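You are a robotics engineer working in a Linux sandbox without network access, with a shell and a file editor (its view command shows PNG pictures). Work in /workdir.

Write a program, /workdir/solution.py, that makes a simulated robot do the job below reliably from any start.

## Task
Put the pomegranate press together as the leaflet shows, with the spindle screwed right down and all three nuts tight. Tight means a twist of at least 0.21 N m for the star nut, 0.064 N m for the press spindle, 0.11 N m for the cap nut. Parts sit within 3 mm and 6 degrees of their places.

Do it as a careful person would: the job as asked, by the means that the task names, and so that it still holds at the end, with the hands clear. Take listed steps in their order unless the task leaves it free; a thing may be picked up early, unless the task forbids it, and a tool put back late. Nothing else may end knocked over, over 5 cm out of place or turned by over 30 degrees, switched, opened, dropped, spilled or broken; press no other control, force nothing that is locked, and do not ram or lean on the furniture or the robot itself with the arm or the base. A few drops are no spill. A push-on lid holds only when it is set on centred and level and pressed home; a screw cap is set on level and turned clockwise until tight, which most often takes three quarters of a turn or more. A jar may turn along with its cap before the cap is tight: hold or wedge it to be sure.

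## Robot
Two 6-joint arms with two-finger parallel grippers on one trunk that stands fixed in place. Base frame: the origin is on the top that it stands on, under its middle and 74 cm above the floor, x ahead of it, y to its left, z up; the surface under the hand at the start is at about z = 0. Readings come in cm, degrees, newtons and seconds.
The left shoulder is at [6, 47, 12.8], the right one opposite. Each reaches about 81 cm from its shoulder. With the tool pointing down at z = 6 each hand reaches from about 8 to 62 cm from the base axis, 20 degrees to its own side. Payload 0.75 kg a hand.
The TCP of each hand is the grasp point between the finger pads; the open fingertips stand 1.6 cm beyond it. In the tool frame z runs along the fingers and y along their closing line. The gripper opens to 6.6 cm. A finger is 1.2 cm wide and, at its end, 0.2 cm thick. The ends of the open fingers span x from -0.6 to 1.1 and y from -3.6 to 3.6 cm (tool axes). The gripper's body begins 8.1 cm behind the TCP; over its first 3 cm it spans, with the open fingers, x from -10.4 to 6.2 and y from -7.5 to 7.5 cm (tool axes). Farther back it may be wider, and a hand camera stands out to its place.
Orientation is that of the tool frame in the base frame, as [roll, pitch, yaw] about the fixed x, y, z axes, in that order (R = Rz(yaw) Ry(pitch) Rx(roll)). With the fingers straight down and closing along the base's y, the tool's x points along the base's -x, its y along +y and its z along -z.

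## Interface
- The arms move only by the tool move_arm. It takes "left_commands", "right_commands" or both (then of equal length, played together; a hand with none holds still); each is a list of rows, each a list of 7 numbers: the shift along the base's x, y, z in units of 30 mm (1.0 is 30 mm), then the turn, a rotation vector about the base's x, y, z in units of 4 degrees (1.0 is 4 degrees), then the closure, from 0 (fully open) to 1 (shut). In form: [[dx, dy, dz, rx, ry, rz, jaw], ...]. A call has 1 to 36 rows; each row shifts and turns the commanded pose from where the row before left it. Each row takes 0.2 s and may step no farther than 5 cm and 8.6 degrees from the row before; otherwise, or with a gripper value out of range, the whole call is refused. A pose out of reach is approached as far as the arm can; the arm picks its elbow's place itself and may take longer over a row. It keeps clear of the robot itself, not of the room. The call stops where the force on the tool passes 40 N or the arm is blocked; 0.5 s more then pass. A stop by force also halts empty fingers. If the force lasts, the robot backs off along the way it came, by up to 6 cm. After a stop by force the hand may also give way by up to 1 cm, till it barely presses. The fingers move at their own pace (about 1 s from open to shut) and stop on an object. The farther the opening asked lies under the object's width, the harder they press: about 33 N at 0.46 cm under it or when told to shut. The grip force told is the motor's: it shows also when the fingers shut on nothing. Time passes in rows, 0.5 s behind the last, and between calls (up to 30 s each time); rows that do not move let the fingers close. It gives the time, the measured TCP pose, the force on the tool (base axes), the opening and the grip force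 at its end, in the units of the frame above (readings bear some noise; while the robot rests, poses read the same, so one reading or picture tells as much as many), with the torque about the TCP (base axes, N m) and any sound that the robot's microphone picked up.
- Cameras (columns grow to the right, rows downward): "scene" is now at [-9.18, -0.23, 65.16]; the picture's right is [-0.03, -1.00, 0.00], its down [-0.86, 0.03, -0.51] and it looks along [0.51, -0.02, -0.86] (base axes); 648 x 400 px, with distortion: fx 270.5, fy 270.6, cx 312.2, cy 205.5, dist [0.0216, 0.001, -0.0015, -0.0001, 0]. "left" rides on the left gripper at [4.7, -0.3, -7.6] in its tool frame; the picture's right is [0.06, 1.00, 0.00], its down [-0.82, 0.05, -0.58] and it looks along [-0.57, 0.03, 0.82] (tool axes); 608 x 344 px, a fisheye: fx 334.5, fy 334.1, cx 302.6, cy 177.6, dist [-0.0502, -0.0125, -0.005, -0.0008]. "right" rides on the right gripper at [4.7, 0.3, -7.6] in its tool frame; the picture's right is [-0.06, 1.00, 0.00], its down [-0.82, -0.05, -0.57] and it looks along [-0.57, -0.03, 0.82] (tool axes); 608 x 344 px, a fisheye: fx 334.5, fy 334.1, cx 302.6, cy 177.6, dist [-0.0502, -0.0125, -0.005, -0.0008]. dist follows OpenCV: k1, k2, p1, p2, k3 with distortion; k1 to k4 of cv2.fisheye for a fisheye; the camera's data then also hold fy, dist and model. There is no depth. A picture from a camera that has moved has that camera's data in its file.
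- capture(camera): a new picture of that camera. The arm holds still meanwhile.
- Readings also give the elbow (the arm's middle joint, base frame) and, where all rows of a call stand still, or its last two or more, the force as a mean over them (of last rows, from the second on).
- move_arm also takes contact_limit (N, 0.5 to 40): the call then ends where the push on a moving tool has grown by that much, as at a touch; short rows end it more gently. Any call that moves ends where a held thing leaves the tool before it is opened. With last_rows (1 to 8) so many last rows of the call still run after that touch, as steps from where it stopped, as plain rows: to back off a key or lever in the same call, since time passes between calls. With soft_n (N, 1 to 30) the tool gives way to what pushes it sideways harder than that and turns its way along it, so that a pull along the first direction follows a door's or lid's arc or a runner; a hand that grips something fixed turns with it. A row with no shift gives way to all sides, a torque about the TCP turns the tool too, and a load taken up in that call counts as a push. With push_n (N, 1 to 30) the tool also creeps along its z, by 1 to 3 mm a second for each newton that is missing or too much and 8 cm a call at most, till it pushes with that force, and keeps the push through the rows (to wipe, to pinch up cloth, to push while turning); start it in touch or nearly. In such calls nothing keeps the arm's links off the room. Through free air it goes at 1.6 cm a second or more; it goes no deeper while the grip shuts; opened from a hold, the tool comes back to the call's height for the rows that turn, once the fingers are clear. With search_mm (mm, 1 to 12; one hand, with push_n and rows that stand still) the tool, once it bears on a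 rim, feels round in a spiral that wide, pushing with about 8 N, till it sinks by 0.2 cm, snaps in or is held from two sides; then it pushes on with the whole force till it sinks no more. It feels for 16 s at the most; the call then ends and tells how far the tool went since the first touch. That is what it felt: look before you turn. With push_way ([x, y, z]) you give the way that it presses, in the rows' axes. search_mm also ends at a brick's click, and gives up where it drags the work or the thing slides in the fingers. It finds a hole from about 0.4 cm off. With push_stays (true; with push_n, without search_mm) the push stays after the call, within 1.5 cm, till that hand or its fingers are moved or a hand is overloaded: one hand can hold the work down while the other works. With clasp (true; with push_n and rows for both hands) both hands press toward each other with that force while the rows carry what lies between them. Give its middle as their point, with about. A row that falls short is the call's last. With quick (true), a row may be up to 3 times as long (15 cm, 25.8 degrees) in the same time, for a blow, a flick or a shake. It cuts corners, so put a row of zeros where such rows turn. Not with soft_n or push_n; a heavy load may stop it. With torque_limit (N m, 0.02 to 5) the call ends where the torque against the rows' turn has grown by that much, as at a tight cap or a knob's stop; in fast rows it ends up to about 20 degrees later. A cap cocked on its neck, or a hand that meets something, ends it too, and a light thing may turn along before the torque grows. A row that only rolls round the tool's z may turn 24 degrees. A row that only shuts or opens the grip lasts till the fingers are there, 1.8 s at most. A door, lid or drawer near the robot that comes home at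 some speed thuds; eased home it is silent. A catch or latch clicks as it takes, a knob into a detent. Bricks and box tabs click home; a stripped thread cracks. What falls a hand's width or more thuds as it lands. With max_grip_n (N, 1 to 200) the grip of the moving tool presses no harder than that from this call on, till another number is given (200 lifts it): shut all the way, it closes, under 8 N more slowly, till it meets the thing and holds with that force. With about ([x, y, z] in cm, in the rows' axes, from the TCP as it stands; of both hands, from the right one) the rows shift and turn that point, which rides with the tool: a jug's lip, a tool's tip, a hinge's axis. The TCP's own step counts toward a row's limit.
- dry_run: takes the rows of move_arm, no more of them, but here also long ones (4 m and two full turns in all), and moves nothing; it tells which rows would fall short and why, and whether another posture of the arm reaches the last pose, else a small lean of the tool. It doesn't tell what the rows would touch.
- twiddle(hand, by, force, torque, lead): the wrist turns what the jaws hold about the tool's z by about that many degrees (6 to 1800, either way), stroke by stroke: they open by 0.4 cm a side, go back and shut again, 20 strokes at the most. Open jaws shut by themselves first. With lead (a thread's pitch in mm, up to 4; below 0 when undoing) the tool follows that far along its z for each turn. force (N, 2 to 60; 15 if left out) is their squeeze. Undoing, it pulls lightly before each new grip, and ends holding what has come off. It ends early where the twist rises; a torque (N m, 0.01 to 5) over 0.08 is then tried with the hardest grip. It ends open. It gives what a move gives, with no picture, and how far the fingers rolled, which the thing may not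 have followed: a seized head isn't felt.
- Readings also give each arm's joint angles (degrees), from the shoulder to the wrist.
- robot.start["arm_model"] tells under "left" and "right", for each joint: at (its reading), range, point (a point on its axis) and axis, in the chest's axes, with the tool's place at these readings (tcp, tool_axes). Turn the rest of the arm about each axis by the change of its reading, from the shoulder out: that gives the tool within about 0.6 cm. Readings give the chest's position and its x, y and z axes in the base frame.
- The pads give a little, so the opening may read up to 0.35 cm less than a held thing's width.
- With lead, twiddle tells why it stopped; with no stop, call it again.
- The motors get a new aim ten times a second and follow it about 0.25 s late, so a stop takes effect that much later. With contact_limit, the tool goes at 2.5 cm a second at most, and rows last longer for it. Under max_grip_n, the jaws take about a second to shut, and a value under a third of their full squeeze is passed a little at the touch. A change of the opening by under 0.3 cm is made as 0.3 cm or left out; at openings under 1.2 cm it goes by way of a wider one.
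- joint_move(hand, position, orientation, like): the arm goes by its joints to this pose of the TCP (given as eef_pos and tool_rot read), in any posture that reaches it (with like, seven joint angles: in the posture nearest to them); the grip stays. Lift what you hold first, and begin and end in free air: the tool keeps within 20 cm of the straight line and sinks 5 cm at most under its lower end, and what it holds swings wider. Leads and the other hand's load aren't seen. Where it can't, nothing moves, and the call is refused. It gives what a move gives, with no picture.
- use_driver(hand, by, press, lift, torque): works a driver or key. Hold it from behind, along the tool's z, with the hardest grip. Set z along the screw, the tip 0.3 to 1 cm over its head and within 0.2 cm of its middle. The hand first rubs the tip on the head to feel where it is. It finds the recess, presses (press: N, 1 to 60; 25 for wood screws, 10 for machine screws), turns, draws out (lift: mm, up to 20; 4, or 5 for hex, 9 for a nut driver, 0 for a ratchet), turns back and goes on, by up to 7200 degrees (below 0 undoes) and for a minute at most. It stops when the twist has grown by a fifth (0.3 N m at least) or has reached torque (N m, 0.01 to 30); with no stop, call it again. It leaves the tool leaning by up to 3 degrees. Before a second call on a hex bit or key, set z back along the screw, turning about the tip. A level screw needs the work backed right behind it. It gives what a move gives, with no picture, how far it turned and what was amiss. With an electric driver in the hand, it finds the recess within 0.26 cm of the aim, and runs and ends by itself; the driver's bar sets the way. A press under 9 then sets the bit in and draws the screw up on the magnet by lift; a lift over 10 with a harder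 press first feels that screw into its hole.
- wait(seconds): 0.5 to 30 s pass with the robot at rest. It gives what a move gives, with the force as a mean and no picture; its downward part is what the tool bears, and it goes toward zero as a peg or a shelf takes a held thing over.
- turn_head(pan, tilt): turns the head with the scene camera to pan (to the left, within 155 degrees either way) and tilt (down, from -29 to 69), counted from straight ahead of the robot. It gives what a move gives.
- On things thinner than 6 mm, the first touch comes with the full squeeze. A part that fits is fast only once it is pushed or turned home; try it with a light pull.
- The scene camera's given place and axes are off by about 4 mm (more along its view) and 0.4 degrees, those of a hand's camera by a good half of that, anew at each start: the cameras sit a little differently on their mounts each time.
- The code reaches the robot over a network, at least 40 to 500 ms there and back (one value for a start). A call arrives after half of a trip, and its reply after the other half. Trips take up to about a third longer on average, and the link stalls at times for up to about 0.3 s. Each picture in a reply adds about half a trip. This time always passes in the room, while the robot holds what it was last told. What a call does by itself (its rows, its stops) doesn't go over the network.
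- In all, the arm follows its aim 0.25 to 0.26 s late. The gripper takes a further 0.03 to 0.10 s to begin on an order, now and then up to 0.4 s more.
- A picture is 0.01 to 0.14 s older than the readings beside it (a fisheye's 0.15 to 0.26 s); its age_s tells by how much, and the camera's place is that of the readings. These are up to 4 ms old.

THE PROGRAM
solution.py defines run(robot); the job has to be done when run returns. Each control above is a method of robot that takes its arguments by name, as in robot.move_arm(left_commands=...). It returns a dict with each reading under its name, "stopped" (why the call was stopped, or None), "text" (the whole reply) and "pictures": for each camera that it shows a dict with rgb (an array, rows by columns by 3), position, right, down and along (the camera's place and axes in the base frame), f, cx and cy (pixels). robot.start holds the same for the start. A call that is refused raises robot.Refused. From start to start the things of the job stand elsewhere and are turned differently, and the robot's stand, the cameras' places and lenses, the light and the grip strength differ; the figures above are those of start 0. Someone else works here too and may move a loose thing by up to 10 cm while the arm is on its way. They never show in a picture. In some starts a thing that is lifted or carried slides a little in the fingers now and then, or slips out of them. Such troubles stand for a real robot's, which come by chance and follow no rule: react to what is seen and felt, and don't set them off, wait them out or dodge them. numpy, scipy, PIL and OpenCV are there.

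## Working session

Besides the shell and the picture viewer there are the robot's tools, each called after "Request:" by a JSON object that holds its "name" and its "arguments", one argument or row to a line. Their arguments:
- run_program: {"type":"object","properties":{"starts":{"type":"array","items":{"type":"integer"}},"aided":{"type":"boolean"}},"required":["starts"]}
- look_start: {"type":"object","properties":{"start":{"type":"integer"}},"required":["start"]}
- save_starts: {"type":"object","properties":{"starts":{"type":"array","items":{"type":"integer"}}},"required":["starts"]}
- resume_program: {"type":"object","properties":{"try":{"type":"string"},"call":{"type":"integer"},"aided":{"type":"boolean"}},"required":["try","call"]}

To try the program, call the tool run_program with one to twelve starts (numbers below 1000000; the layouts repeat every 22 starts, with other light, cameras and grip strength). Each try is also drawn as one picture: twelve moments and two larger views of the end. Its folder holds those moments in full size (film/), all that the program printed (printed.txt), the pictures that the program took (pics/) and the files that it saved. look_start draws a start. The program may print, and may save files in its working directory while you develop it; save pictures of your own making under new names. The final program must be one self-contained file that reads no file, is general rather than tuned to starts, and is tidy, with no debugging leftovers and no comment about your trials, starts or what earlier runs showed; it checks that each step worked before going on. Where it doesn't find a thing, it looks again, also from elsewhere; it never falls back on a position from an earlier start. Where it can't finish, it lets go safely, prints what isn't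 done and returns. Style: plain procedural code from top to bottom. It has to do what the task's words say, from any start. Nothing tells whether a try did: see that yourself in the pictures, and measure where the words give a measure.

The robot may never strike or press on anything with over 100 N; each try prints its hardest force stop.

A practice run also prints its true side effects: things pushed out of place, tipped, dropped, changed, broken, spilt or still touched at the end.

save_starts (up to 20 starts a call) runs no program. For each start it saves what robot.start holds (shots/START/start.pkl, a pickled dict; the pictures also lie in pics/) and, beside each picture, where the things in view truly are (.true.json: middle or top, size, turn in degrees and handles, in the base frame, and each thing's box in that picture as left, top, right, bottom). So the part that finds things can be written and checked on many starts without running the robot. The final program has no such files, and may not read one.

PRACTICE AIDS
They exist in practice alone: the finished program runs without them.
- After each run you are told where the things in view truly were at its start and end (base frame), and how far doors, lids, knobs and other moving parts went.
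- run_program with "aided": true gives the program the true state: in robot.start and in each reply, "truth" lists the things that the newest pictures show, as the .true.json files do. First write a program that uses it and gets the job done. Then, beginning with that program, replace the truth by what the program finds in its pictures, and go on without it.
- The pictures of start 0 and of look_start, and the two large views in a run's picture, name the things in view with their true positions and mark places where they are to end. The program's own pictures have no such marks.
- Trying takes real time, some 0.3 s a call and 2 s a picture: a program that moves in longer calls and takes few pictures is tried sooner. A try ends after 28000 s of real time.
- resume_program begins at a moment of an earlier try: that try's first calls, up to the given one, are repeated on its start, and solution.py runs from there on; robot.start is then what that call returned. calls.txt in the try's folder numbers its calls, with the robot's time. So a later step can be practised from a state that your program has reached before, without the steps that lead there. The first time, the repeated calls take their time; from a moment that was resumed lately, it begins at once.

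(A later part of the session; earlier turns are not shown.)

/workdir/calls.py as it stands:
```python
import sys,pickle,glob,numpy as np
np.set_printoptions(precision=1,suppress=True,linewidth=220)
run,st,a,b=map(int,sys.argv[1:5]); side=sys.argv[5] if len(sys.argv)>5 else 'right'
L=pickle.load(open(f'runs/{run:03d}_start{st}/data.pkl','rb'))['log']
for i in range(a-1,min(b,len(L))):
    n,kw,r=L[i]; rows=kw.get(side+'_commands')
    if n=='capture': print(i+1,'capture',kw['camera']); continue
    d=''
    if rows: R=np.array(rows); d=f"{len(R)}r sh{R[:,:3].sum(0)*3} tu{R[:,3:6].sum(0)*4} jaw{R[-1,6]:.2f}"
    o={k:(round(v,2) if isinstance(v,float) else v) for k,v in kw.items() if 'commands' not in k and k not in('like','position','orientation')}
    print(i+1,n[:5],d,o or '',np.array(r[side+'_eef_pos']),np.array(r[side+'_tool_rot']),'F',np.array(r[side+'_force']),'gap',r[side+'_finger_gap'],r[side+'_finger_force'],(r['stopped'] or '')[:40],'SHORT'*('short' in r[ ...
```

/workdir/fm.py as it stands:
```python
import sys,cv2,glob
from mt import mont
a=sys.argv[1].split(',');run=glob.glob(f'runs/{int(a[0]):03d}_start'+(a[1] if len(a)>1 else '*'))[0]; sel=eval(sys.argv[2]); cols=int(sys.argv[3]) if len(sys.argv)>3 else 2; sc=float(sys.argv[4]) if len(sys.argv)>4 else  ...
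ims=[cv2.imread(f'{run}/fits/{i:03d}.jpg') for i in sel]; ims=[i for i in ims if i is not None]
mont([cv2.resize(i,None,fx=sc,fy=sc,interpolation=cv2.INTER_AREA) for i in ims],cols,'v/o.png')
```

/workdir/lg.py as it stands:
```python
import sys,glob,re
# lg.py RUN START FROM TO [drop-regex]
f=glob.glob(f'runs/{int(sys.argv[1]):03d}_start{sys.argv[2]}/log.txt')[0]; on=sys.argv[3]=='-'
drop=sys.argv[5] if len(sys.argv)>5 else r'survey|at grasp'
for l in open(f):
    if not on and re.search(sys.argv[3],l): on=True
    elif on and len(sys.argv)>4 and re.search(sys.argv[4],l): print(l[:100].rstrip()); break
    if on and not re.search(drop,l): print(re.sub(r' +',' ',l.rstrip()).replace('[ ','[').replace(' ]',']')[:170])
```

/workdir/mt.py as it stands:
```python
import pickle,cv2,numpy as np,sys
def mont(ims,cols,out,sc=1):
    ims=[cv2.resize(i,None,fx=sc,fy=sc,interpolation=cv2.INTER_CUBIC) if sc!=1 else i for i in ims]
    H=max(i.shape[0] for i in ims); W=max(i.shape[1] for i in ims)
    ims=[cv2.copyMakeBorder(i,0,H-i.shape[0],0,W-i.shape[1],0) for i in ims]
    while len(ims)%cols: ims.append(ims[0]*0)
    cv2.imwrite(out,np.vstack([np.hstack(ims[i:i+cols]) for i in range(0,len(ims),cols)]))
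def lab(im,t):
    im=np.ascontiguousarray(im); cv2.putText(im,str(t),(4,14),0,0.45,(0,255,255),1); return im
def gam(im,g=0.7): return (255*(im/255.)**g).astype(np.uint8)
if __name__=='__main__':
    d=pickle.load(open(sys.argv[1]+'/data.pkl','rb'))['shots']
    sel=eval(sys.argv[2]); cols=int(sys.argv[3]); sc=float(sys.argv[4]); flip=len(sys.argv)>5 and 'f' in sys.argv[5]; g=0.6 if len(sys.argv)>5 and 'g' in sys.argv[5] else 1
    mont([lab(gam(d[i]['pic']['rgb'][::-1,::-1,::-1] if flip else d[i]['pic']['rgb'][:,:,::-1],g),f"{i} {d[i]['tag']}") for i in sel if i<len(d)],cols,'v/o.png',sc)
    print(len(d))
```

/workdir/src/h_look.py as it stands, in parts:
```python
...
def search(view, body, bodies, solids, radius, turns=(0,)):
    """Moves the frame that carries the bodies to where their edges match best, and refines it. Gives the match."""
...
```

```bash
cd /workdir; python lg.py 057 434 'survey' 'zzzz' | cut -c1-220 | grep -v "sweep \['pan'\] {}" | sed -n 1,110p
```

```text
 calibrated right [1.38 0.8 1.17 0.86 1.62 1.07 1.47] [-0.45 -0.13 -0.01 -0.49 -0.16 5.54 0.25 0.08 -0.16 -0.18 -0.14 -0.07]
 head again [-0. -0.03] [0.08 0.25]
 sweep ['spindle'] {'spindle': 0.17}
 rack 0.36 [0.12 -0.36 0.04 0.03 0.04 -0.49]
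 spindle 0.57 [52.82 -30.68 1.3] 47
== ready call 39 shot 13 t=109.1
 dragged -6.8 [-2. -5. 0.] [35.99 -6.69 -93.76] [33.67 -11.42 -92.03] 0.47 [33.92 -11.49 -88.44] -0.9069515218201687
 grasp 3.0
 look 0.34 0.81 [-0.1 0.13 0.01] 0
 look 0.32 0.42 [-0. -0.01 -0.03] 0
 look 0.32 0.29 [-0.01 0.02 0.01] 0
 gap 4.64 10.1
 held 0.32 14 [0.01 0. 0.04 -0.1 -0.26 0.99]
 line up 0.5 [0.29 0. 0.46 1.55 179.43 0.17]
 held 0.31 14 [-0. 0. 0. -0.03 -0.08 0.89]
 est-true (mid) [0.04 0.11 0.17] tilt 0.4 1.0 yaw
 down -0.12 0.13 0.18 [-0.12 -0.06] [-2.1, -3.2, 8.2]
 held 0.31 2 [0. 0. 0.01 -0.07 -0.05 1.27]
 est-true (mid) [-0.01 0.11 0.15] tilt 0.1 0.0 yaw
 centred [-0.06 -0.02 -0.32 0.16 -0.23 -0.01] [-0.05 0.01]
 seated 0.39@0.13 0.21@0.48 0.19@0.62 [0.02 0.07] | true [0.03 -8.4 1.4] tilt 0 yaw -61 base [33.5 -11. -88.]
== cup call 86 shot 22 t=215.2
 grasp 2.38
 look 0.5 0.88 [-0.61 0.1 -0.03] 0
 look 0.44 0.91 [-0.03 -0. 0.02] 0
 look 0.39 0.9 [0.01 -0.01 0.02] 0
 gap 5.28 9.9
 held 0.32 14 [-0.01 0. -0. 0.04 0.04 0.01]
 line up 0.41 [0.31 0. 0.7 0.02 179.68 -0.05]
 held 0.33 14 [0.01 0.01 -0.01 0.03 0.13 -0.29]
 est-true (mid) [0.07 -0.01 0.06] tilt 0.2 0.0 yaw
 down 1.05 0.13 1.29 [-0.03 -0.02] [-0.5, -1.1, 1.2]
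 down -0.12 0 0.14 [-0.1 0.04] [0.5, 0.4, 4.9]
 held 0.32 2 [-0. 0. 0.02 -0. 0.05 -0.28]
 est-true (mid) [0.1 0.06 0.12] tilt 0.4 0.0 yaw
 centred [0.03 0.01 -0.74 -0.31 0.11 -0.02] [0. 0.01]
 seated 0.39@0.16 0.24@0.32 0.12@0.82 [-0.19 -0.24] | true [-0.08 -8.5 3.7] tilt 0 yaw 115 base [33.5 -11. -88.]
== catcher call 112 shot 29 t=272.9
 grasp -0.8
 calibrated left [1.18 0.61 0.92 0.58 1.05] [0.67 -0.01 -0.09 -0.27 1.61 1.04 0.23 0.05 0.24 0.01 -0.04 -0.05]
 handover left 1.69 (0.24, array([17.5, -1.5]))
 look 0.49 0.9 [0.01 -0.02 -0.01] 0
 look 0.53 0.87 [-0.02 0.01 0.02] 0
 look 0.47 0.85 [0.02 0.01 0.01] 0
 gap 0.27 33.5
 held 0.48 102 [0.1 0.06 -0.59 0.58 -1.93 -3.8]
 look 0.35 0.73 [0.86 -0.12 -0.01] 0
 look 0.38 0.8 [-0.08 -0.16 0.13] 0
 look 0.3 0.52 [-0.01 0.01 0.01] 0
 gap 0.3 33.2
 held 0.3 102 [0.01 0.06 -0.03 2.48 -0.07 -0.95]
 line up 0.46 [0.4 0.06 1.08 1.94 -160.04 3.23]
 held 0.29 102 [-0. 0.01 0. 0.08 0.06 -0.05]
 est-true (mid) [0. 0.05 0.05] tilt 0.5 0.0 yaw 0.8
 down 12.1 0.13 12.12 [-0. -0.07] [-0.2, -0.7, -1.0]
 held 0.3 18 [-0. -0. -0. -0.01 -0.07 0.05]
 threaded 0.3 [-0.8 -0.56] 1.2 | true [-0.01 -0. 18.33] tilt 1 yaw -1 base [33.5 -11. -88.]
 down 11.4 0 11.44 [0.08 0.] [6.1, 8.6, -0.3]
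 held 0.28 18 [-0. 0. 0.01 -0.13 -0.09 0.21]
 threaded 0.28 [-1.34 -1.34] 0.1 | true [0.06 -0.01 17.63] tilt 1 yaw 0 base [33.5 -11. -88.]
 down 10.5 0.16 10.65 [0.01 -0.02] [-1.5, -2.9, -2.2]
 down 8.9 0 8.79 [-0.02 -0.02] [4.1, 7.8, -0.8]
 down 7.3 0 7.29 [0.03 -0.03] [0.2, 2.7, 1.0]
 down 5.7 0 5.91 [0.03 -0.03] [0.4, 2.1, 1.9]
 down 4.1 0 4.35 [0.12 -0.14] [0.4, 1.0, 2.2]
 down 2.5 0 2.8 [0.1 -0.15] [-2.0, 0.9, 3.2]
 down 0.9 0 1.17 [0.14 -0.07] [-1.1, 0.6, 2.3]
 down -0.3 0 0.47 [0.12 -0.15] [-6.1, -6.0, 16.8]
 down -0.3 0.22 0.51 [0.05 -0.24] [-7.2, -6.8, 15.0]
 down -0.3 0.33 0.53 [0.02 -0.27] [-3.4, -4.6, 11.3]
 down -0.3 0.45 0.47 [-0.08 -0.34] [-2.9, -3.8, 10.3]
 held 0.25 107 [0.22 0.01 -0.15 0.86 -1.04 -2.01]
 line up 0.46 [0.25 0.08 1.28 4.7 -161.09 3.92]
 held 0.29 18 [-0. 0.01 -0.09 -0.83 0.1 -0.03]
 est-true (mid) [-0.04 0.04 0.13] tilt 0.9 2.0 yaw 0.9
 down 12.1 0.13 12.32 [0.02 0.01] [0.2, -2.2, -0.9]
 held 0.31 18 [0.01 -0.01 -0.04 0.02 -1.27 0.07]
 threaded 0.31 [-0.53 -0.52] 0.3 | true [0. -0.01 18.33] tilt 1 yaw 0 base [33.7 -10.8 -90.]
 held 0.3 18 [0.01 -0.01 -0.02 -0.17 -0.01 -0.07]
 line up 0.44 [0.28 0.08 1.42 4.56 -162.27 2.51]
 held 0.29 18 [0. 0. 0. -0.09 -0.02 -0.01]
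 est-true (mid) [-0.1 0.03 0.15] tilt 0.1 1.0 yaw -0.1
 down 12.1 0.13 12.94 [-0.11 -0.08] [-0.8, -0.7, 8.2]
 held 0.3 18 [0.02 -0. -0.01 -0.27 -3.2 -0.13]
 line up 0.43 [0.26 0.08 1.44 4.82 -165.48 1.87]
 held 0.32 18 [0. -0.01 0. 0.2 -0.44 0.05]
 est-true (mid) [-0.04 0.07 0.13] tilt 0.1 0.0 yaw 0.2
 down 12.1 0.13 12.49 [0.02 0.1] [-2.0, -3.5, -2.1]
 held 0.3 18 [-0. -0. 0.01 0.04 -0.21 0.09]
 line up 0.42 [0.26 0.07 1.42 4.68 -166.14 2.22]
 held 0.31 18 [-0. 0. -0.01 0.06 0.07 -0.04]
 est-true (mid) [0.02 0.04 0.11] tilt 0.4 0.0 yaw -0.1
 down 12.1 0.13 12.1 [0.02 -0.02] [-3.4, -4.8, -3.4]
 held 0.35 18 [-0. -0. 0. -0.63 0.3 -0.42]
 threaded 0.35 [-0.87 -0.41] 2.3 | true [0. 0.11 18.36] tilt 2 yaw 0 base [33.7 -10.8 -90.]
 held 0.3 18 [0.01 0. -0. 0.16 -0.16 0.05]
 line up 0.44 [0.26 0.07 1.43 5.19 -165.9 1.56]
 held 0.32 18 [-0. -0. 0. 0.06 -0. 0.03]
 est-true (mid) [0.01 0.05 0.11] tilt 0.3 0.0 yaw 0.1
 down 12.1 0.13 12.61 [0. -0.1] [-3.4, -3.2, -1.8]
 held 0.3 18 [0. 0. 0.01 -0.33 -0.6 0.04]
 line up 0.42 [0.25 0.07 1.42 5.06 -166.5 1.16]
 held 0.33 18 [0.01 -0.01 -0.02 0.23 0.08 -0.07]
 est-true (mid) [-0.12 0.09 0.16] tilt 0.2 0.0 yaw 1.0
 down 12.1 0.13 12.28 [-0.16 0.06] [-1.3, -2.9, -1.9]
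 held 0.34 18 [0. 0. -0.02 -0.03 0.2 0.]
 threaded 0.34 [-0.67 -0.41] 1.4 | true [0.1 -0.01 18.43] tilt 1 yaw 0 base [33.7 -10.8 -90.]
 held 0.3 18 [-0. -0.01 -0. 0. -0.18 0.01]
 line up 0.42 [0.25 0.06 1.46 5.17 -166.4 1.45]
 held 0.25 107 [-0.09 0.03 -0.59 2.77 -5.05 2.17]
```

```bash
cd /workdir; python lg.py 057 434 'survey' 'zzzz' | cut -c1-220 | grep -v "sweep \['pan'\] {}" | sed -n 110,165p; ls runs/057_start434/fits | sed -n 25,62p | tr '\n' ' '; python fm.py 57,434 '[44,45,46,47,48,49]' 2 0.8
```

```text
 held 0.25 107 [-0.09 0.03 -0.59 2.77 -5.05 2.17]
 est-true (mid) [-0.04 0.08 -0.01] tilt 5.5 5.0 yaw 2.1
 !! 278 move_arm stopped in row 9 (right hand): the held thing left the tool; the commanded pose is now the measured one []
Trouble: the pan slipped out of the fingers.
 ? call 278 shot 73 t 680.6 est [34.09 -11.32 6.1] [([33.8, -10.8, 18.5], 5)]
 seated 0.00@0.00 0.00@0.60 0.00@1.20 [0. 0.] | true [0.24 -0.14 17.29] tilt 20 yaw 2 base [33.7 -10.8 -90.]
 seated 0.06@0.63 0.06@0.84 0.07@1.28 [-0.06 0.] | true [0.24 -0.14 17.29] tilt 20 yaw 2 base [33.7 -10.8 -90.]
 seated 0.06@0.54 0.06@1.09 0.07@1.31 [0.07 0.03] | true [0.44 0.05 18.03] tilt 18 yaw 2 base [33.7 -10.8 -90.]
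 !! 289 move_arm stopped in row 21 (right hand): the force on the tool passed its limit at 40 N (the readings are from after the stop); the commanded pose is now the meas
 seated 0.07@-0.22 0.07@0.30 0.06@1.35 [-0.14 -0.03] | true [0.31 -0.13 17.32] tilt 21 yaw 2 base [33.4 -10.8 -91.]
Trouble: the pan is not on its seat.
 ? call 291 shot 78 t 719.6 est [33.79 -11.17 7.48] [([33.3, -11.1, 17.3], 21)]
Trouble: the pan is not to be found.
 ? call 375 shot 112 t 1073.3 est [33.79 -11.17 7.48] [([37.0, -12.6, 4.9], 20)]
 grasp 0.3
 handover right 1.72 (0.24, array([14.5, -12.]))
 look 0.11 0.57 [-2.03 -1.18 -0.01] 10
Trouble: the pan is not where it was seen.
 ? call 392 shot 120 t 1150.8 est [40.71 -13.9 -0.] [([37.0, -12.6, 4.9], 20)]
 sweep ['pan'] {'pan': 0.2}
 grasp 1.72
 look 0.1 0.26 [-1.65 5.17 -0.01] 2
Trouble: the pan is not where it was seen.
 ? call 419 shot 132 t 1248.0 est [38.95 -13.17 0.01] [([37.0, -12.6, 4.9], 20)]
Trouble: the pan is not to be found.
 ? call 500 shot 166 t 1540.4 est [38.95 -13.17 0.01] [([37.0, -12.6, 4.9], 20)]
 examined 0.15 [38.29 -14.03 1.72] 9 [(0.15, 9), (0.1, 3), (0.11, 2), (0.08, 1), (0.13, 22), (0.15, 20), (0.11, 12), (0.08, 11)]
 grasp 1.72
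 look 0.11 0.6 [-2.67 1.52 0.14] 10
Trouble: the pan is not where it was seen.
 ? call 514 shot 172 t 1604.6 est [38.32 -14.06 0.9] [([37.0, -12.6, 4.9], 20)]
 examined 0.11 [38.52 -13.79 2.54] 2 [(0.08, 8), (0.11, 2), (0.08, 2), (0.08, 22), (0.07, 24), (0.11, 22), (0.07, 24), (0.05, 2)]
Trouble: the pan is not where it was seen.
 ? call 524 shot 176 t 1646.4 est [39.89 -13.44 0.02] [([37.0, -12.6, 4.9], 20)]
 sweep ['pan'] {'pan': 0.21}
 examined 0.17 [37.99 -12.63 3.48] 24 [(0.11, 4), (0.17, 5), (0.17, 24), (0.16, 22), (0.14, 23), (0.14, 23), (0.14, 23), (0.1, 22)]
 grasp 1.72
 look 0.17 0.46 [0.74 0.13 0.34] 8
Trouble: the pan is not where it was seen.
 ? call 549 shot 187 t 1774.1 est [38.46 -12.56 3.29] [([37.0, -12.6, 4.9], 20)]
Trouble: the pan is not to be found.
 ? call 631 shot 221 t 2146.0 est [38.46 -12.56 3.29] [([37.0, -12.6, 4.9], 20)]
Not fitted: pan, disc, basket, plunger, tube 1, tube 2, bar, washer 1, washer 2, star 1, star 2, spindle, grip, cap.
029.jpg 033.jpg 034.jpg 035.jpg 036.jpg 037.jpg 038.jpg 039.jpg 040.jpg 041.jpg 042.jpg 043.jpg 044.jpg 045.jpg 046.jpg 047.jpg 048.jpg 049.jpg 050.jpg 051.jpg 052.jpg 053.jpg 054.jpg 055.jpg 056.jpg 057.jpg 058.jpg 059.jpg 060.jpg 061.jpg 062.jpg 063.jpg 064.jpg 065.jpg 066.jpg 067.jpg 068.jpg 069.jpg 
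```

View /workdir/v/o.png

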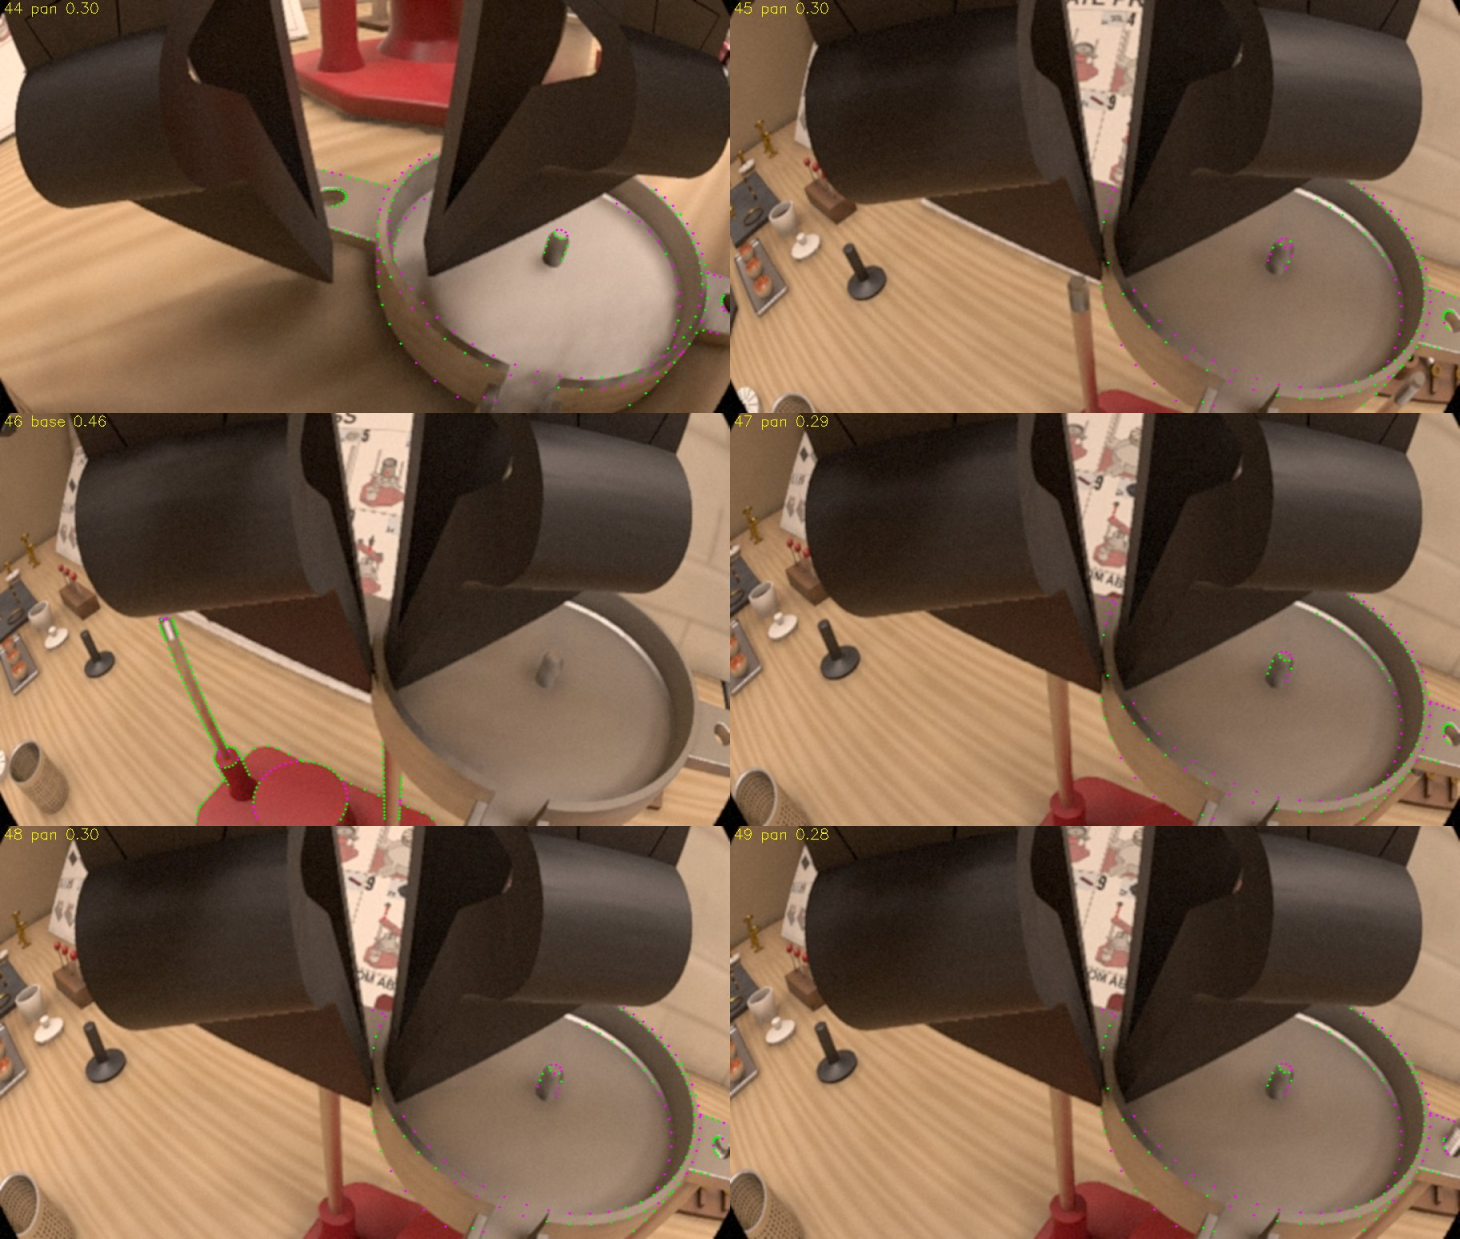

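```bash
cd /workdir; cat > q64.py <<'EOF'
import glob,re,sys,collections
import numpy as np
STEPS=["cup","catcher","pan","disc","basket","plunger","tube 1","tube 2","bar","washer 1","washer 2","star 1","star 2","spindle","grip","cap","end"]
fin=collections.defaultdict(list); att=collections.defaultdict(list); held=collections.defaultdict(list); mid=[]
for f in sorted(glob.glob('runs/03[78]_start*/log.txt')+glob.glob('runs/04[137]_start*/log.txt')+glob.glob('runs/05[57]_start*/log.txt')):
    L=open(f).read().split('\n'); cur=None; n=0
    for i,l in enumerate(L):
        if l.startswith('=='):
            name=l[3:].split(' call')[0]
            if cur: att[cur.split()[0]].append(n)
            cur=STEPS[0] if name=='ready' else STEPS[STEPS.index(name)+1]; n=0
        if cur is None: continue
        k=cur.split()[0]
        if l.startswith('  line up'):
            n+=1
            m=re.match(r'   held ([\d.]+)',L[i-1])
            if m: held[k].append(float(m[1]))
        m=re.match(r'   down (-?[\d.]+) ([\d.]+) (-?[\d.]+)',l)
        if m:
            h,r,a=map(float,m.groups())
            nxt=L[i+1]
            if h<=0 and not nxt.startswith('   down'): fin[k].append(a)
            if r>=0.22 and k in('pan','tube','bar','plunger','spindle','star'): mid.append((f[5:17],k,h,r,a))
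for k in fin: print(k,'final',np.percentile(fin[k],[0,10,50,90,97,100]).round(2),len(fin[k]))
for k in att: print(k,'attempts',sorted(collections.Counter(att[k]).items()),'held',np.percentile(held[k],[0,3,10,50]).round(2))
for m in mid: print(m)
EOF
python q64.py; python calls.py 057 434 225 250 | cut -c1-30,100-170 | head -30; python fm.py 57,428 '[85,86,87,88]' 2 0.8
```

```text
cup final [-0.12  0.01  0.09  0.17  0.21  0.23] 83
catcher final [-0.42 -0.25  0.    0.14  0.21  0.26] 83
pan final [-0.29 -0.01  0.09  0.16  0.26  0.47] 82
disc final [-0.04 -0.02  0.03  0.16  0.22  0.36] 80
basket final [-0.05  0.04  0.11  0.26  0.37  0.39] 80
plunger final [-0.15 -0.04  0.05  0.13  0.19  0.36] 80
tube final [-0.07  0.01  0.1   0.2   0.26  0.35] 158
bar final [-0.25  0.05  0.1   0.21  0.29  0.38] 78
grip final [-0.3  -0.02  0.13  0.34  0.51  1.01] 81
cup attempts [(1, 83)] held [0.22 0.28 0.32 0.36]
catcher attempts [(1, 83)] held [0.24 0.29 0.33 0.37]
pan attempts [(1, 71), (2, 7), (3, 1), (4, 1), (6, 1), (9, 1)] held [0.22 0.24 0.26 0.33]
disc attempts [(1, 80)] held [0.24 0.27 0.28 0.34]
basket attempts [(1, 80)] held [0.26 0.36 0.4  0.45]
plunger attempts [(1, 80)] held [0.18 0.28 0.31 0.38]
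tube attempts [(1, 156), (2, 2)] held [0.2  0.26 0.29 0.36]
bar attempts [(1, 77), (2, 2)] held [0.25 0.33 0.49 0.57]
washer attempts [(1, 129), (2, 22), (3, 3), (4, 1), (5, 1), (8, 1)] held [0.22 0.28 0.31 0.37]
star attempts [(1, 142), (2, 12), (3, 1)] held [0.35 0.39 0.43 0.48]
spindle attempts [(1, 72), (2, 3), (6, 1)] held [0.22 0.28 0.31 0.39]
grip attempts [(1, 71), (2, 5)] held [0.21 0.34 0.36 0.4 ]
cap attempts [(1, 76)] held [0.25 0.29 0.31 0.37]
('037_start222', 'plunger', 2.03, 0.22, 2.09)
('037_start223', 'tube', 5.28, 0.22, 5.16)
('037_start223', 'tube', 2.08, 0.22, 1.95)
('037_start225', 'tube', 8.48, 0.22, 8.38)
('037_start226', 'plunger', 2.03, 0.22, 1.85)
('037_start229', 'bar', 0.98, 0.22, 1.21)
('037_start230', 'spindle', 1.2, 0.22, 1.1)
('038_start232', 'bar', 2.58, 0.22, 2.73)
('038_start232', 'bar', 0.98, 0.22, 1.13)
('038_start234', 'bar', 2.58, 0.22, 2.66)
('038_start237', 'tube', 6.88, 0.22, 6.89)
('038_start238', 'tube', 8.48, 0.22, 8.59)
('038_start238', 'tube', 6.88, 0.22, 6.97)
('038_start239', 'tube', 5.28, 0.22, 5.4)
('038_start239', 'tube', 2.08, 0.22, 2.22)
('038_start240', 'pan', 0.9, 0.22, 0.97)
('038_start241', 'pan', 0.9, 0.22, 1.98)
('038_start241', 'pan', 0.9, 0.33, 2.02)
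('038_start241', 'pan', 0.9, 0.45, 2.04)
('038_start241', 'pan', 5.7, 0.22, 6.03)
('038_start241', 'pan', 4.1, 0.22, 4.33)
('038_start241', 'pan', 0.9, 0.22, 2.29)
('038_start241', 'pan', 0.9, 0.33, 2.36)
('038_start241', 'pan', 0.9, 0.45, 2.4)
('038_start241', 'plunger', 2.03, 0.22, 1.85)
('041_start269', 'bar', 2.58, 0.22, 2.94)
('041_start269', 'bar', 1.88, 0.22, 2.87)
('041_start269', 'bar', 1.88, 0.33, 2.48)
('041_start269', 'bar', 1.88, 0.45, 2.22)
('041_start269', 'bar', 0.98, 0.22, 1.22)
('041_start276', 'plunger', 2.03, 0.22, 1.8)
('041_start278', 'tube', 8.48, 0.22, 8.41)
('041_start285', 'pan', 10.5, 0.22, 10.6)
('043_start269', 'tube', 8.48, 0.22, 8.7)
('043_start269', 'tube', 6.88, 0.22, 7.08)
('043_start269', 'tube', 0.48, 0.22, 0.36)
('043_start269', 'bar', 2.58, 0.22, 2.99)
('043_start298', 'tube', 11.68, 0.22, 11.77)
('043_start298', 'tube', 0.48, 0.22, 0.73)
('043_start299', 'tube', 11.68, 0.22, 11.46)
('043_start304', 'tube', 0.48, 0.22, 0.88)
('043_start304', 'bar', 2.58, 0.22, 2.85)
('043_start306', 'tube', 5.28, 0.22, 5.29)
('043_start306', 'tube', 3.68, 0.22, 3.64)
('047_start401', 'tube', 8.48, 0.22, 8.42)
('047_start402', 'tube', 0.48, 0.22, 1.3)
('047_start402', 'tube', 0.48, 0.33, 1.21)
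('047_start402', 'tube', 0.48, 0.45, 1.07)
('047_start404', 'pan', 10.5, 0.22, 10.61)
('047_start406', 'tube', 11.68, 0.22, 11.86)
('047_start406', 'tube', 10.08, 0.22, 10.2)
('047_start406', 'tube', 2.08, 0.22, 2.34)
('047_start406', 'spindle', 1.2, 0.22, 1.09)
('047_start407', 'tube', 0.48, 0.22, 1.35)
('047_start407', 'tube', 0.48, 0.33, 1.26)
('047_start407', 'tube', 0.48, 0.45, 1.11)
('047_start407', 'tube', -0.3, 0.22, 0.41)
('047_start407', 'tube', -0.3, 0.33, 0.34)
('047_start408', 'bar', 0.98, 0.22, 1.21)
('047_start416', 'pan', 10.5, 0.22, 10.72)
('047_start416', 'pan', 5.7, 0.22, 5.98)
('047_start416', 'pan', 4.1, 0.22, 4.38)
('047_start416', 'pan', 2.5, 0.22, 2.69)
('047_start416', 'pan', 0.9, 0.22, 1.1)
('055_start400', 'tube', 11.68, 0.22, 11.64)
('055_start411', 'bar', -0.3, 0.22, 0.41)
('055_start411', 'bar', -0.3, 0.33, 0.38)
('055_start413', 'spindle', 1.2, 0.22, 1.01)
('055_start415', 'tube', 11.68, 0.22, 11.65)
('055_start415', 'tube', 0.48, 0.22, 0.76)
('055_start417', 'plunger', 2.03, 0.22, 2.08)
('055_start502', 'bar', -0.3, 0.22, -0.01)
('055_start532', 'plunger', 2.03, 0.22, 1.91)
('055_start532', 'tube', 11.68, 0.22, 12.08)
('055_start532', 'tube', 10.98, 0.22, 11.32)
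('055_start532', 'tube', 10.08, 0.22, 10.47)
('055_start532', 'tube', 8.48, 0.22, 9.02)
('055_start532', 'tube', 8.48, 0.33, 8.79)
('055_start532', 'tube', 6.88, 0.22, 7.29)
('055_start532', 'tube', 5.28, 0.22, 5.55)
('055_start532', 'tube', 2.08, 0.22, 2.3)
('055_start532', 'bar', 2.58, 0.22, 2.73)
('055_start532', 'bar', 0.98, 0.22, 1.22)
('055_start605', 'spindle', 1.2, 0.22, 1.14)
('057_start421', 'bar', 2.58, 0.22, 2.67)
('057_start421', 'spindle', 1.2, 0.22, 1.05)
('057_start428', 'plunger', 2.03, 0.22, 1.75)
('057_start428', 'plunger', -0.12, 0.22, -0.01)
('057_start430', 'tube', 6.88, 0.22, 7.14)
('057_start430', 'tube', 3.68, 0.22, 3.76)
('057_start430', 'tube', 10.98, 0.22, 11.13)
('057_start430', 'tube', 8.48, 0.22, 8.81)
('057_start430', 'tube', 6.88, 0.22, 7.12)
('057_start430', 'tube', 5.28, 0.22, 5.71)
('057_start430', 'tube', 3.68, 0.22, 3.74)
('057_start434', 'pan', -0.3, 0.22, 0.51)
('057_start434', 'pan', -0.3, 0.33, 0.53)
('057_start434', 'pan', -0.3, 0.45, 0.47)
225 capture right
226 move_ 5r sh[-0.   0.1  0.  F [-0.8  0.1 -2.9] gap 0.23 32.4  
227 move_ 5r sh[-0.  -0.   0.1 F [-0.1 -0.9 -2.7] gap 0.23 33.5  
228 move_ 5r sh[ 0. -0.  0.] t[ 1.8  2.8 -0.9] gap 0.23 32.6  
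229 move_ 5r sh[-0. -0.  0.] t[ 1.4  2.3 -3.1] gap 0.23 33.0  
230 move_ 21r sh[ 0.1  0.2 -1.] F [-2.  -3.5 -2.1] gap 0.23 32.9  
231 move_ 10r sh[-0.1 -0.4  4.] F [-1.   0.1 -2.6] gap 0.23 32.8  
232 capture right
233 move_ 16r sh[ -0.1 -12.1  -141.2] F [ 2.6  2.6 -0.1] gap 0.23 33.0  
234 capture right
235 move_ 17r sh[ 0.  12.  -0.] F [-0.4 -0.1 -2.6] gap 0.23 32.9  
236 move_ 9r sh[ 0.   0.1 -2.2 F [3.9 7.  0.2] gap 0.23 33.7  
237 capture right
238 move_ 5r sh[ 0.1  0.1 -0.1 F [ 1.8  3.1 -1.7] gap 0.23 32.9  
239 move_ 21r sh[ 0.1  0.2 -1.] F [-3.4 -4.8 -3.4] gap 0.23 33.2  
240 capture right
241 move_ 10r sh[-0.1 -0.2  4.] F [-1.2 -1.1 -4.1] gap 0.23 32.6  
242 capture right
243 move_ 16r sh[  0.  -12.   -140. ] F [-0.5 -1.3 -4.1] gap 0.23 32.8  
244 capture right
245 move_ 17r sh[-0.1 12.1  0.] F [-3.5 -5.2 -6.3] gap 0.23 33.0  
246 move_ 9r sh[-0.  -0.1 -2.2[3.6 5.3 0.5] gap 0.23 33.0  
247 capture right
248 move_ 5r sh[-0.2 -0.1 -0.2 F [4.5 7.8 3.1] gap 0.23 33.6  
249 move_ 5r sh[-0.  -0.   0.3 F [2.4 5.  0.1] gap 0.23 32.6  
250 move_ 21r sh[ 0.1  0.2 -1.] F [-3.4 -3.2 -1.8] gap 0.23 33.0  
```

View /workdir/v/o.png

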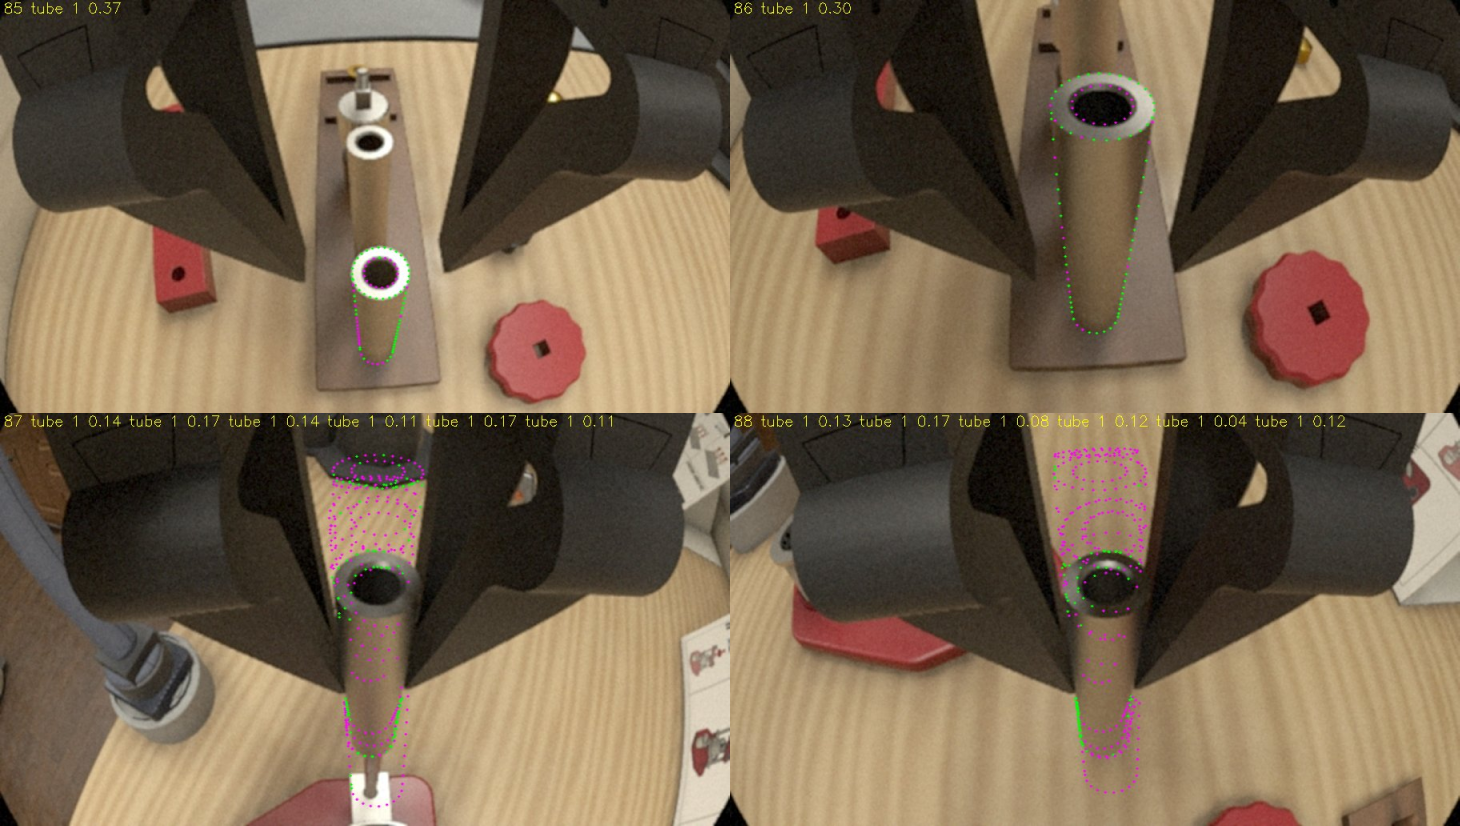

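```bash
cd /workdir; cat > q65.py <<'EOF'
import glob,re,sys,collections
import numpy as np
STEPS=["cup","catcher","pan","disc","basket","plunger","tube 1","tube 2","bar","washer 1","washer 2","star 1","star 2","spindle","grip","cap","end"]
for f in sorted(glob.glob('runs/03[78]_start*/log.txt')+glob.glob('runs/04[137]_start*/log.txt')+glob.glob('runs/05[57]_start*/log.txt')):
    L=open(f).read().split('\n'); cur=None; out=[]
    for i,l in enumerate(L):
        if l.startswith('=='):
            name=l[3:].split(' call')[0]
            cur=STEPS[0] if name=='ready' else STEPS[STEPS.index(name)+1]
        if l.startswith('  gap'):
            n=L[i+1]
            m=re.match(r'   held ([\d.]+) \d+ \[(.*)\]',n)
            if m:
                v=np.array(m[2].split(),float)
                if np.abs(v[:3]).max()>0.22 or np.abs(v[3:5]).max()>4.5 or float(m[1])<0.2: out.append(f'{cur}:{m[1]} z{v[2]:.2f} x{v[0]:.2f} r{v[3]:.0f},{v[4]:.0f}')
            elif 'left the tool' in n or 'slipped' in n: out.append(f'{cur}:OUT '+(re.search(r'row \d+',n) or [''])[0])
    if out: print(f[5:17],'; '.join(out))
EOF
python q65.py; sed -n 1,167p src/f_room.py
```

```text
037_start219 pan:0.29 z-0.26 x0.02 r-1,-0
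037_start222 basket:0.46 z-0.53 x-0.01 r-1,3
037_start223 pan:0.28 z-0.58 x0.01 r-0,-1
037_start224 pan:0.34 z-0.46 x0.03 r-0,2; pan:0.29 z-0.30 x0.01 r1,0; plunger:0.38 z0.26 x0.02 r-0,-0; grip:0.39 z-0.51 x-0.03 r-0,0
037_start225 pan:0.22 z-0.92 x-0.03 r-0,0; tube 2:0.39 z-0.26 x0.03 r-0,0
037_start226 pan:0.34 z-0.48 x0.07 r-0,-0
037_start227 pan:0.28 z-0.57 x0.01 r1,-1; washer 2:0.32 z-0.58 x0.02 r0,0
038_start232 plunger:0.14 z0.04 x0.00 r-0,-0
038_start234 pan:0.28 z-0.01 x0.43 r-2,0; plunger:0.3 z-0.32 x-0.04 r0,0
038_start236 basket:0.44 z0.26 x-0.00 r-0,-1; washer 2:0.31 z-0.62 x-0.10 r0,-0
038_start239 disc:OUT row 7; disc:OUT row 18
038_start240 disc:OUT row 7
038_start242 pan:0.28 z0.02 x0.48 r-3,0
041_start264 disc:0.43 z-0.49 x0.02 r-0,0
041_start265 pan:0.29 z-0.43 x0.09 r-1,-3; plunger:OUT row 6; plunger:0.37 z-0.53 x0.04 r-0,-0; washer 1:0.4 z-0.34 x-0.05 r-0,-1; cap:0.25 z-0.28 x-0.03 r-0,0
041_start272 disc:0.39 z-0.32 x-0.04 r-0,-0; disc:0.38 z-0.44 x0.07 r0,0; tube 2:0.26 z-0.64 x-0.01 r0,0
041_start277 washer 1:0.32 z-0.31 x-0.05 r0,-0
041_start280 basket:0.4 z0.26 x0.03 r-1,-1; grip:0.39 z-0.39 x0.04 r-0,0
043_start299 disc:0.37 z-0.55 x-0.03 r0,0; grip:0.42 z-0.36 x0.06 r-0,0
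043_start302 disc:0.27 z-0.30 x0.32 r1,-2
043_start304 cup:OUT row 7; pan:0.23 z-0.44 x0.18 r-2,-3; cap:OUT row 9
043_start306 cup:0.32 z0.24 x0.04 r-0,-0; spindle:0.44 z-0.30 x-0.01 r0,0
047_start401 pan:0.39 z-0.04 x0.31 r2,-5; washer 2:0.34 z-0.30 x-0.04 r-0,-0
047_start402 basket:OUT row 7
047_start403 bar:0.25 z-0.99 x0.01 r0,0; grip:OUT row 6; grip:OUT row 12
047_start404 disc:0.3 z-0.60 x-0.05 r0,-0; grip:0.41 z-0.28 x0.02 r0,0
047_start406 cup:0.36 z-0.53 x-0.02 r-0,-0; pan:OUT row 7; disc:OUT row 29; washer 2:0.14 z-0.63 x-0.01 r0,0
047_start407 cup:0.43 z-0.54 x0.00 r-0,-0; tube 1:0.2 z-0.88 x-0.04 r-0,0; grip:OUT row 9
047_start408 bar:0.33 z-1.16 x0.03 r-0,0; spindle:OUT row 9
047_start410 spindle:0.17 z-0.02 x0.01 r0,0
047_start416 disc:OUT row 21
055_start400 disc:0.35 z-0.45 x0.12 r-0,0; basket:0.36 z-0.32 x0.01 r-0,1
055_start412 basket:0.47 z-0.30 x-0.01 r-1,-2; plunger:0.39 z-0.35 x-0.00 r-0,-0
055_start413 washer 1:0.3 z-0.62 x-0.03 r0,0
055_start415 grip:OUT row 7
055_start417 disc:0.34 z-0.67 x0.01 r-0,0
055_start564 catcher:0.35 z-0.24 x0.08 r0,0; plunger:0.44 z0.52 x0.11 r0,-3
055_start605 pan:OUT row 6; pan:OUT row 8
055_start614 disc:0.38 z-0.57 x0.03 r-0,-0; washer 1:0.26 z-0.34 x-0.08 r-0,-0
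057_start419 disc:0.34 z-0.66 x-0.01 r-0,0; washer 2:0.25 z-0.59 x-0.00 r0,-0
057_start420 grip:OUT row 11
057_start425 pan:OUT row 5; disc:0.24 z-0.29 x-0.00 r-0,0; plunger:0.18 z-0.60 x-0.00 r-0,-0; tube 2:OUT row 10; spindle:OUT row 6
057_start427 cup:0.26 z0.27 x0.05 r-0,-1
057_start428 cup:0.22 z-1.00 x-0.02 r-0,-0; basket:OUT row 6; tube 1:0.11 z0.03 x-0.00 r-1,0
057_start431 grip:0.42 z-0.65 x0.00 r-0,0
057_start434 pan:0.48 z-0.59 x0.10 r1,-2
from c_arm import *
from d_fit import *
from e_parts import *
# ---------------------------------------------------------------- keeping clear of things

ROBOT_POSTS = [(0, 0, 6.5, 4), (-2, 0, 5, 70), (6, 47, 11.3, 15), (6, -47, 11.3, 15), (6, 47, 8, 18), (6, -47, 8, 18),
               (-8, 47, 10, 8), (-8, -47, 10, 8)]
CRUISE = 8.0


def lattice(x, y, z, step):
    axes = [np.linspace(a, b, int(np.ceil(abs(b - a) / step)) + 1) for a, b in (x, y, z)]
    return np.stack(np.meshgrid(*axes), -1).reshape(-1, 3)


def balls(points, radius):
    """Rows of x, y, z, the reach sideways and the reach downward."""
    return np.c_[points, np.full((len(points), 2), radius)]


HAND_BODY = np.vstack([balls(lattice((-2, 2), (-6.5, 6.5), (-10.5, -9.1), 1.7), 1.1),
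                       balls(lattice((-9, -3), (-1, 1), (-14, -10.9), 2.0), 1.5),
                       balls(lattice((3.6, 5.4), (-0.5, 0.5), (-9, -7.4), 1.0), 1.1),
                       balls(lattice((0, 0), (0, 0), (-21, -13), 2.7), 4.0)])
FINGER = balls(np.vstack([lattice((0.02 - 0.36 * back, 0.95 + 0.2 * back), (0.12, 0.12 + 0.43 * min(back, 7)),
                                  (1.55 - back, 1.55 - back), 0.5 + 0.15 * back)
                          for back in (0, 0.6, 1.3, 2.1, 3, 4, 5.2, 6.5, 8)]), 0.15)


def hand_balls(gap):
    finger = FINGER + (0, gap / 2, 0, 0, 0)
    return np.vstack([HAND_BODY, finger, finger * (1, -1, 1, 1, 1)])


def balls_along(T, distances, radius):
    return balls(apply(T, np.outer(distances, UP)), radius)


def link_balls(side, q):
    upper, fore, _ = arm_links(side, q)
    return np.r_[balls_along(upper, (12, 18, 24, 30.6), 3.6), balls_along(fore, (6, 12, 18, 24, 30), 3.6)]


def posts_of(thing):
    """Upright cylinders (x, y, radius, top) that enclose the thing."""
    T = world(thing)
    if tilt_of(T) < 20:
        return [(*apply(T, (x, y, top))[:2], radius, T[2, 3] + top) for x, y, radius, top in thing.shape.posts]
    return [(x, y, max(r0, r1), z + max(r0, r1)) for _, _, r0, z0, r1, z1 in thing.shape.skins if z1 > z0
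            for x, y, z in apply(T, np.outer(np.linspace(z0 + 0.3, z1 - 0.3, int(z1 - z0) + 2), UP))]


def with_parts(job, holder):
    return [holder] + [thing for thing in job.things.values() if thing.parent is holder]


def in_hand(arm):
    return inv(arm.hand.T) @ world(arm.load)


def load_balls(thing, held):
    if tilt_of(world(thing)) > 20:
        return balls(apply(held, thing.shape.corners), 0.3)
    return np.array([(*apply(held, (x, y, 0)), radius, 0.1) for x, y, radius, _ in thing.shape.posts])


def surroundings(job, arm, ignore=(), gap=None, load=True):
    """What the arm has to keep clear of, and the hand with whatever it carries."""
    carried = [other.load for other in job.arms.values()]
    posts = ROBOT_POSTS + [post for thing in job.things.values() if thing.seen
                           and not any(thing is other for other in [*ignore, *carried]) for post in posts_of(thing)]
    other = job.arms["left" if arm.side == "right" else "right"]
    hand = hand_balls(arm.gap if gap is None else gap)
    if load and arm.load is not None:
        hand = np.r_[hand, load_balls(arm.load, in_hand(arm))]
    other_arm = np.r_[link_balls(other.side, other.q), balls_along(hand_pose(other), (-2, -9, -16), 8)]
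    return Record(posts=np.array(posts + job.clutter), leaflet=job.things["leaflet"], wall=job.wall, hand=hand,
                  side=arm.side, other=other_arm)


def clearance(room, T, floor=-9.0):
    """The least distance between the arm, with its tool at T, and its surroundings or a floor at this height."""
    q = inverse(room.side, T)
    if q is None:
        return -9.0
    moving = np.r_[np.c_[apply(T, room.hand[:, :3]), room.hand[:, 3:]], link_balls(room.side, q)[4:]]
    x, y, z, radius, drop = moving.T
    low = z - drop
    posts = room.posts[room.posts[:, 3] > low.min() - 6]
    posts = posts[norm(posts[:, :2] - T[:2, 3]) - posts[:, 2] < norm(moving[:, :2] - T[:2, 3]).max() + 8]
    gaps = np.maximum(np.hypot(x[:, None] - posts[:, 0], y[:, None] - posts[:, 1]) - posts[:, 2] - radius[:, None],
                      low[:, None] - posts[:, 3])
    deep, aside, _ = apply(inv(room.leaflet.T), moving[:, :3]).T
    leaflet = np.max([0.5 * z - 0.866 * deep, np.abs(aside) - LEAFLET[1], z - LEAFLET[2]], axis=0) - radius
    coarse = moving[radius > 1]
    arms = norm(coarse[:, None, :3] - room.other[:, :3]) - coarse[:, 3:4] - room.other[:, 3] - 2
    return float(min(gaps.min(initial=10.0), leaflet.min(), (room.wall - x - radius).min(), low.min() - floor,
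                     low[drop > 1].min() - 0.5, arms.min()))


def joint_path(a, b):
    steps = max(np.abs(b - a) / (3, 3, 3, 6, 5, 6.5))
    return list(np.linspace(a, b, int(np.ceil(steps)) + 1)[1:])


def line_path(arm, start, goal, step=1.0):
    """Motor angles along a straight line of the tool, or None where the arm can't follow it."""
    turn = rotvec(goal @ inv(start))
    count = max(1, int(np.ceil(max(norm(goal[:3, 3] - start[:3, 3]) / step, norm(turn) / 4))))
    path = [motor_angles(arm, pose(start[:3, 3] + (goal - start)[:3, 3] * t, rot(turn * t) @ start[:3, :3]))
            for t in np.arange(1, count + 1) / count]
    if any(q is None for q in path) or not within_limits(path[-1]) or np.abs(np.diff(path, axis=0)).max(initial=0) > 40:
        return None
    return path


def is_free(arm, room, path, margin):
    order = sorted(range(len(path)), key=lambda k: k % 4)
    return all(clearance(room, true_pose(arm, path[k]), CRUISE - margin) > margin for k in order)


def ways_out(arm, room, T, margin):
    """Short paths from T up into free air, each a list of motor angles that begins at T."""
    first = motor_angles(arm, T)
    inward = unit((SHOULDER[arm.side] - T[:3, 3]) * (1, 1, 0))
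    ways = [[first]] if is_free(arm, room, [first], margin) else []
    usual = [(0, direction) for direction in (UP, -T[:3, 2], unit(UP + 0.5 * inward), unit(UP + 1.5 * inward))]
    for lift, direction in usual + [(lift, unit((*xy, 1.2))) for lift in (3, 9) for xy in circle(1, 6)]:
        if lift and len(ways) > 2:
            break
        way, least, kept = [first], clearance(room, T), -6
        for distance in np.arange(1.5, 27, 1.5):
            step = shifted(T, UP * min(distance, lift) + direction * max(distance - lift, 0))
            q = motor_angles(arm, step)
            room_left = clearance(room, step) if within_limits(q, -1.5) else -9
            if room_left < min(margin, least - 0.15):
                break
            way, least = way + [q], max(least, room_left)
            if distance >= kept + 6 and is_free(arm, room, [q], margin):
                ways.append(way)
                kept = distance
    return sorted(ways, key=len)


def detours(a, b):
    """Pairs of postures by way of which an arm can get from a to b: over things, or round in front of the trunk."""
    high = [[np.array([q[0], shoulder, elbow, 0, pitch, q[5]]) for q in (a, b)]
            for shoulder, elbow, pitch in ((-15, 85, 105), (-30, 90, 100), (0, 70, 90))]
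    return high + [[q * (share, 1, 1, 1, 1, 1) for q in (a, b)] for share in (0.88, 0.75)]


def plan(arm, room, goal, margin=1.8):
    """Motor angles that take the tool to the goal without touching anything, or None."""
    if not within_limits(motor_angles(arm, goal)):
        return None
    outs, ins = ways_out(arm, room, hand_pose(arm), margin), ways_out(arm, room, goal, margin)
    pairs = sorted(((a, b) for a in outs for b in ins), key=lambda pair: len(pair[0]) + len(pair[1]))
    for out, back in pairs[:30] + pairs[30::3]:
        middle = joint_path(out[-1], back[-1])
        if is_free(arm, room, middle, margin):
            return out[1:] + middle + back[-2::-1]
    for out, back in pairs[::-7][:8]:
        for first, second in detours(out[-1], back[-1]):
            middle = joint_path(out[-1], first) + joint_path(first, second) + joint_path(second, back[-1])
            if is_free(arm, room, middle, margin):
                return out[1:] + middle + back[-2::-1]
    return None
```

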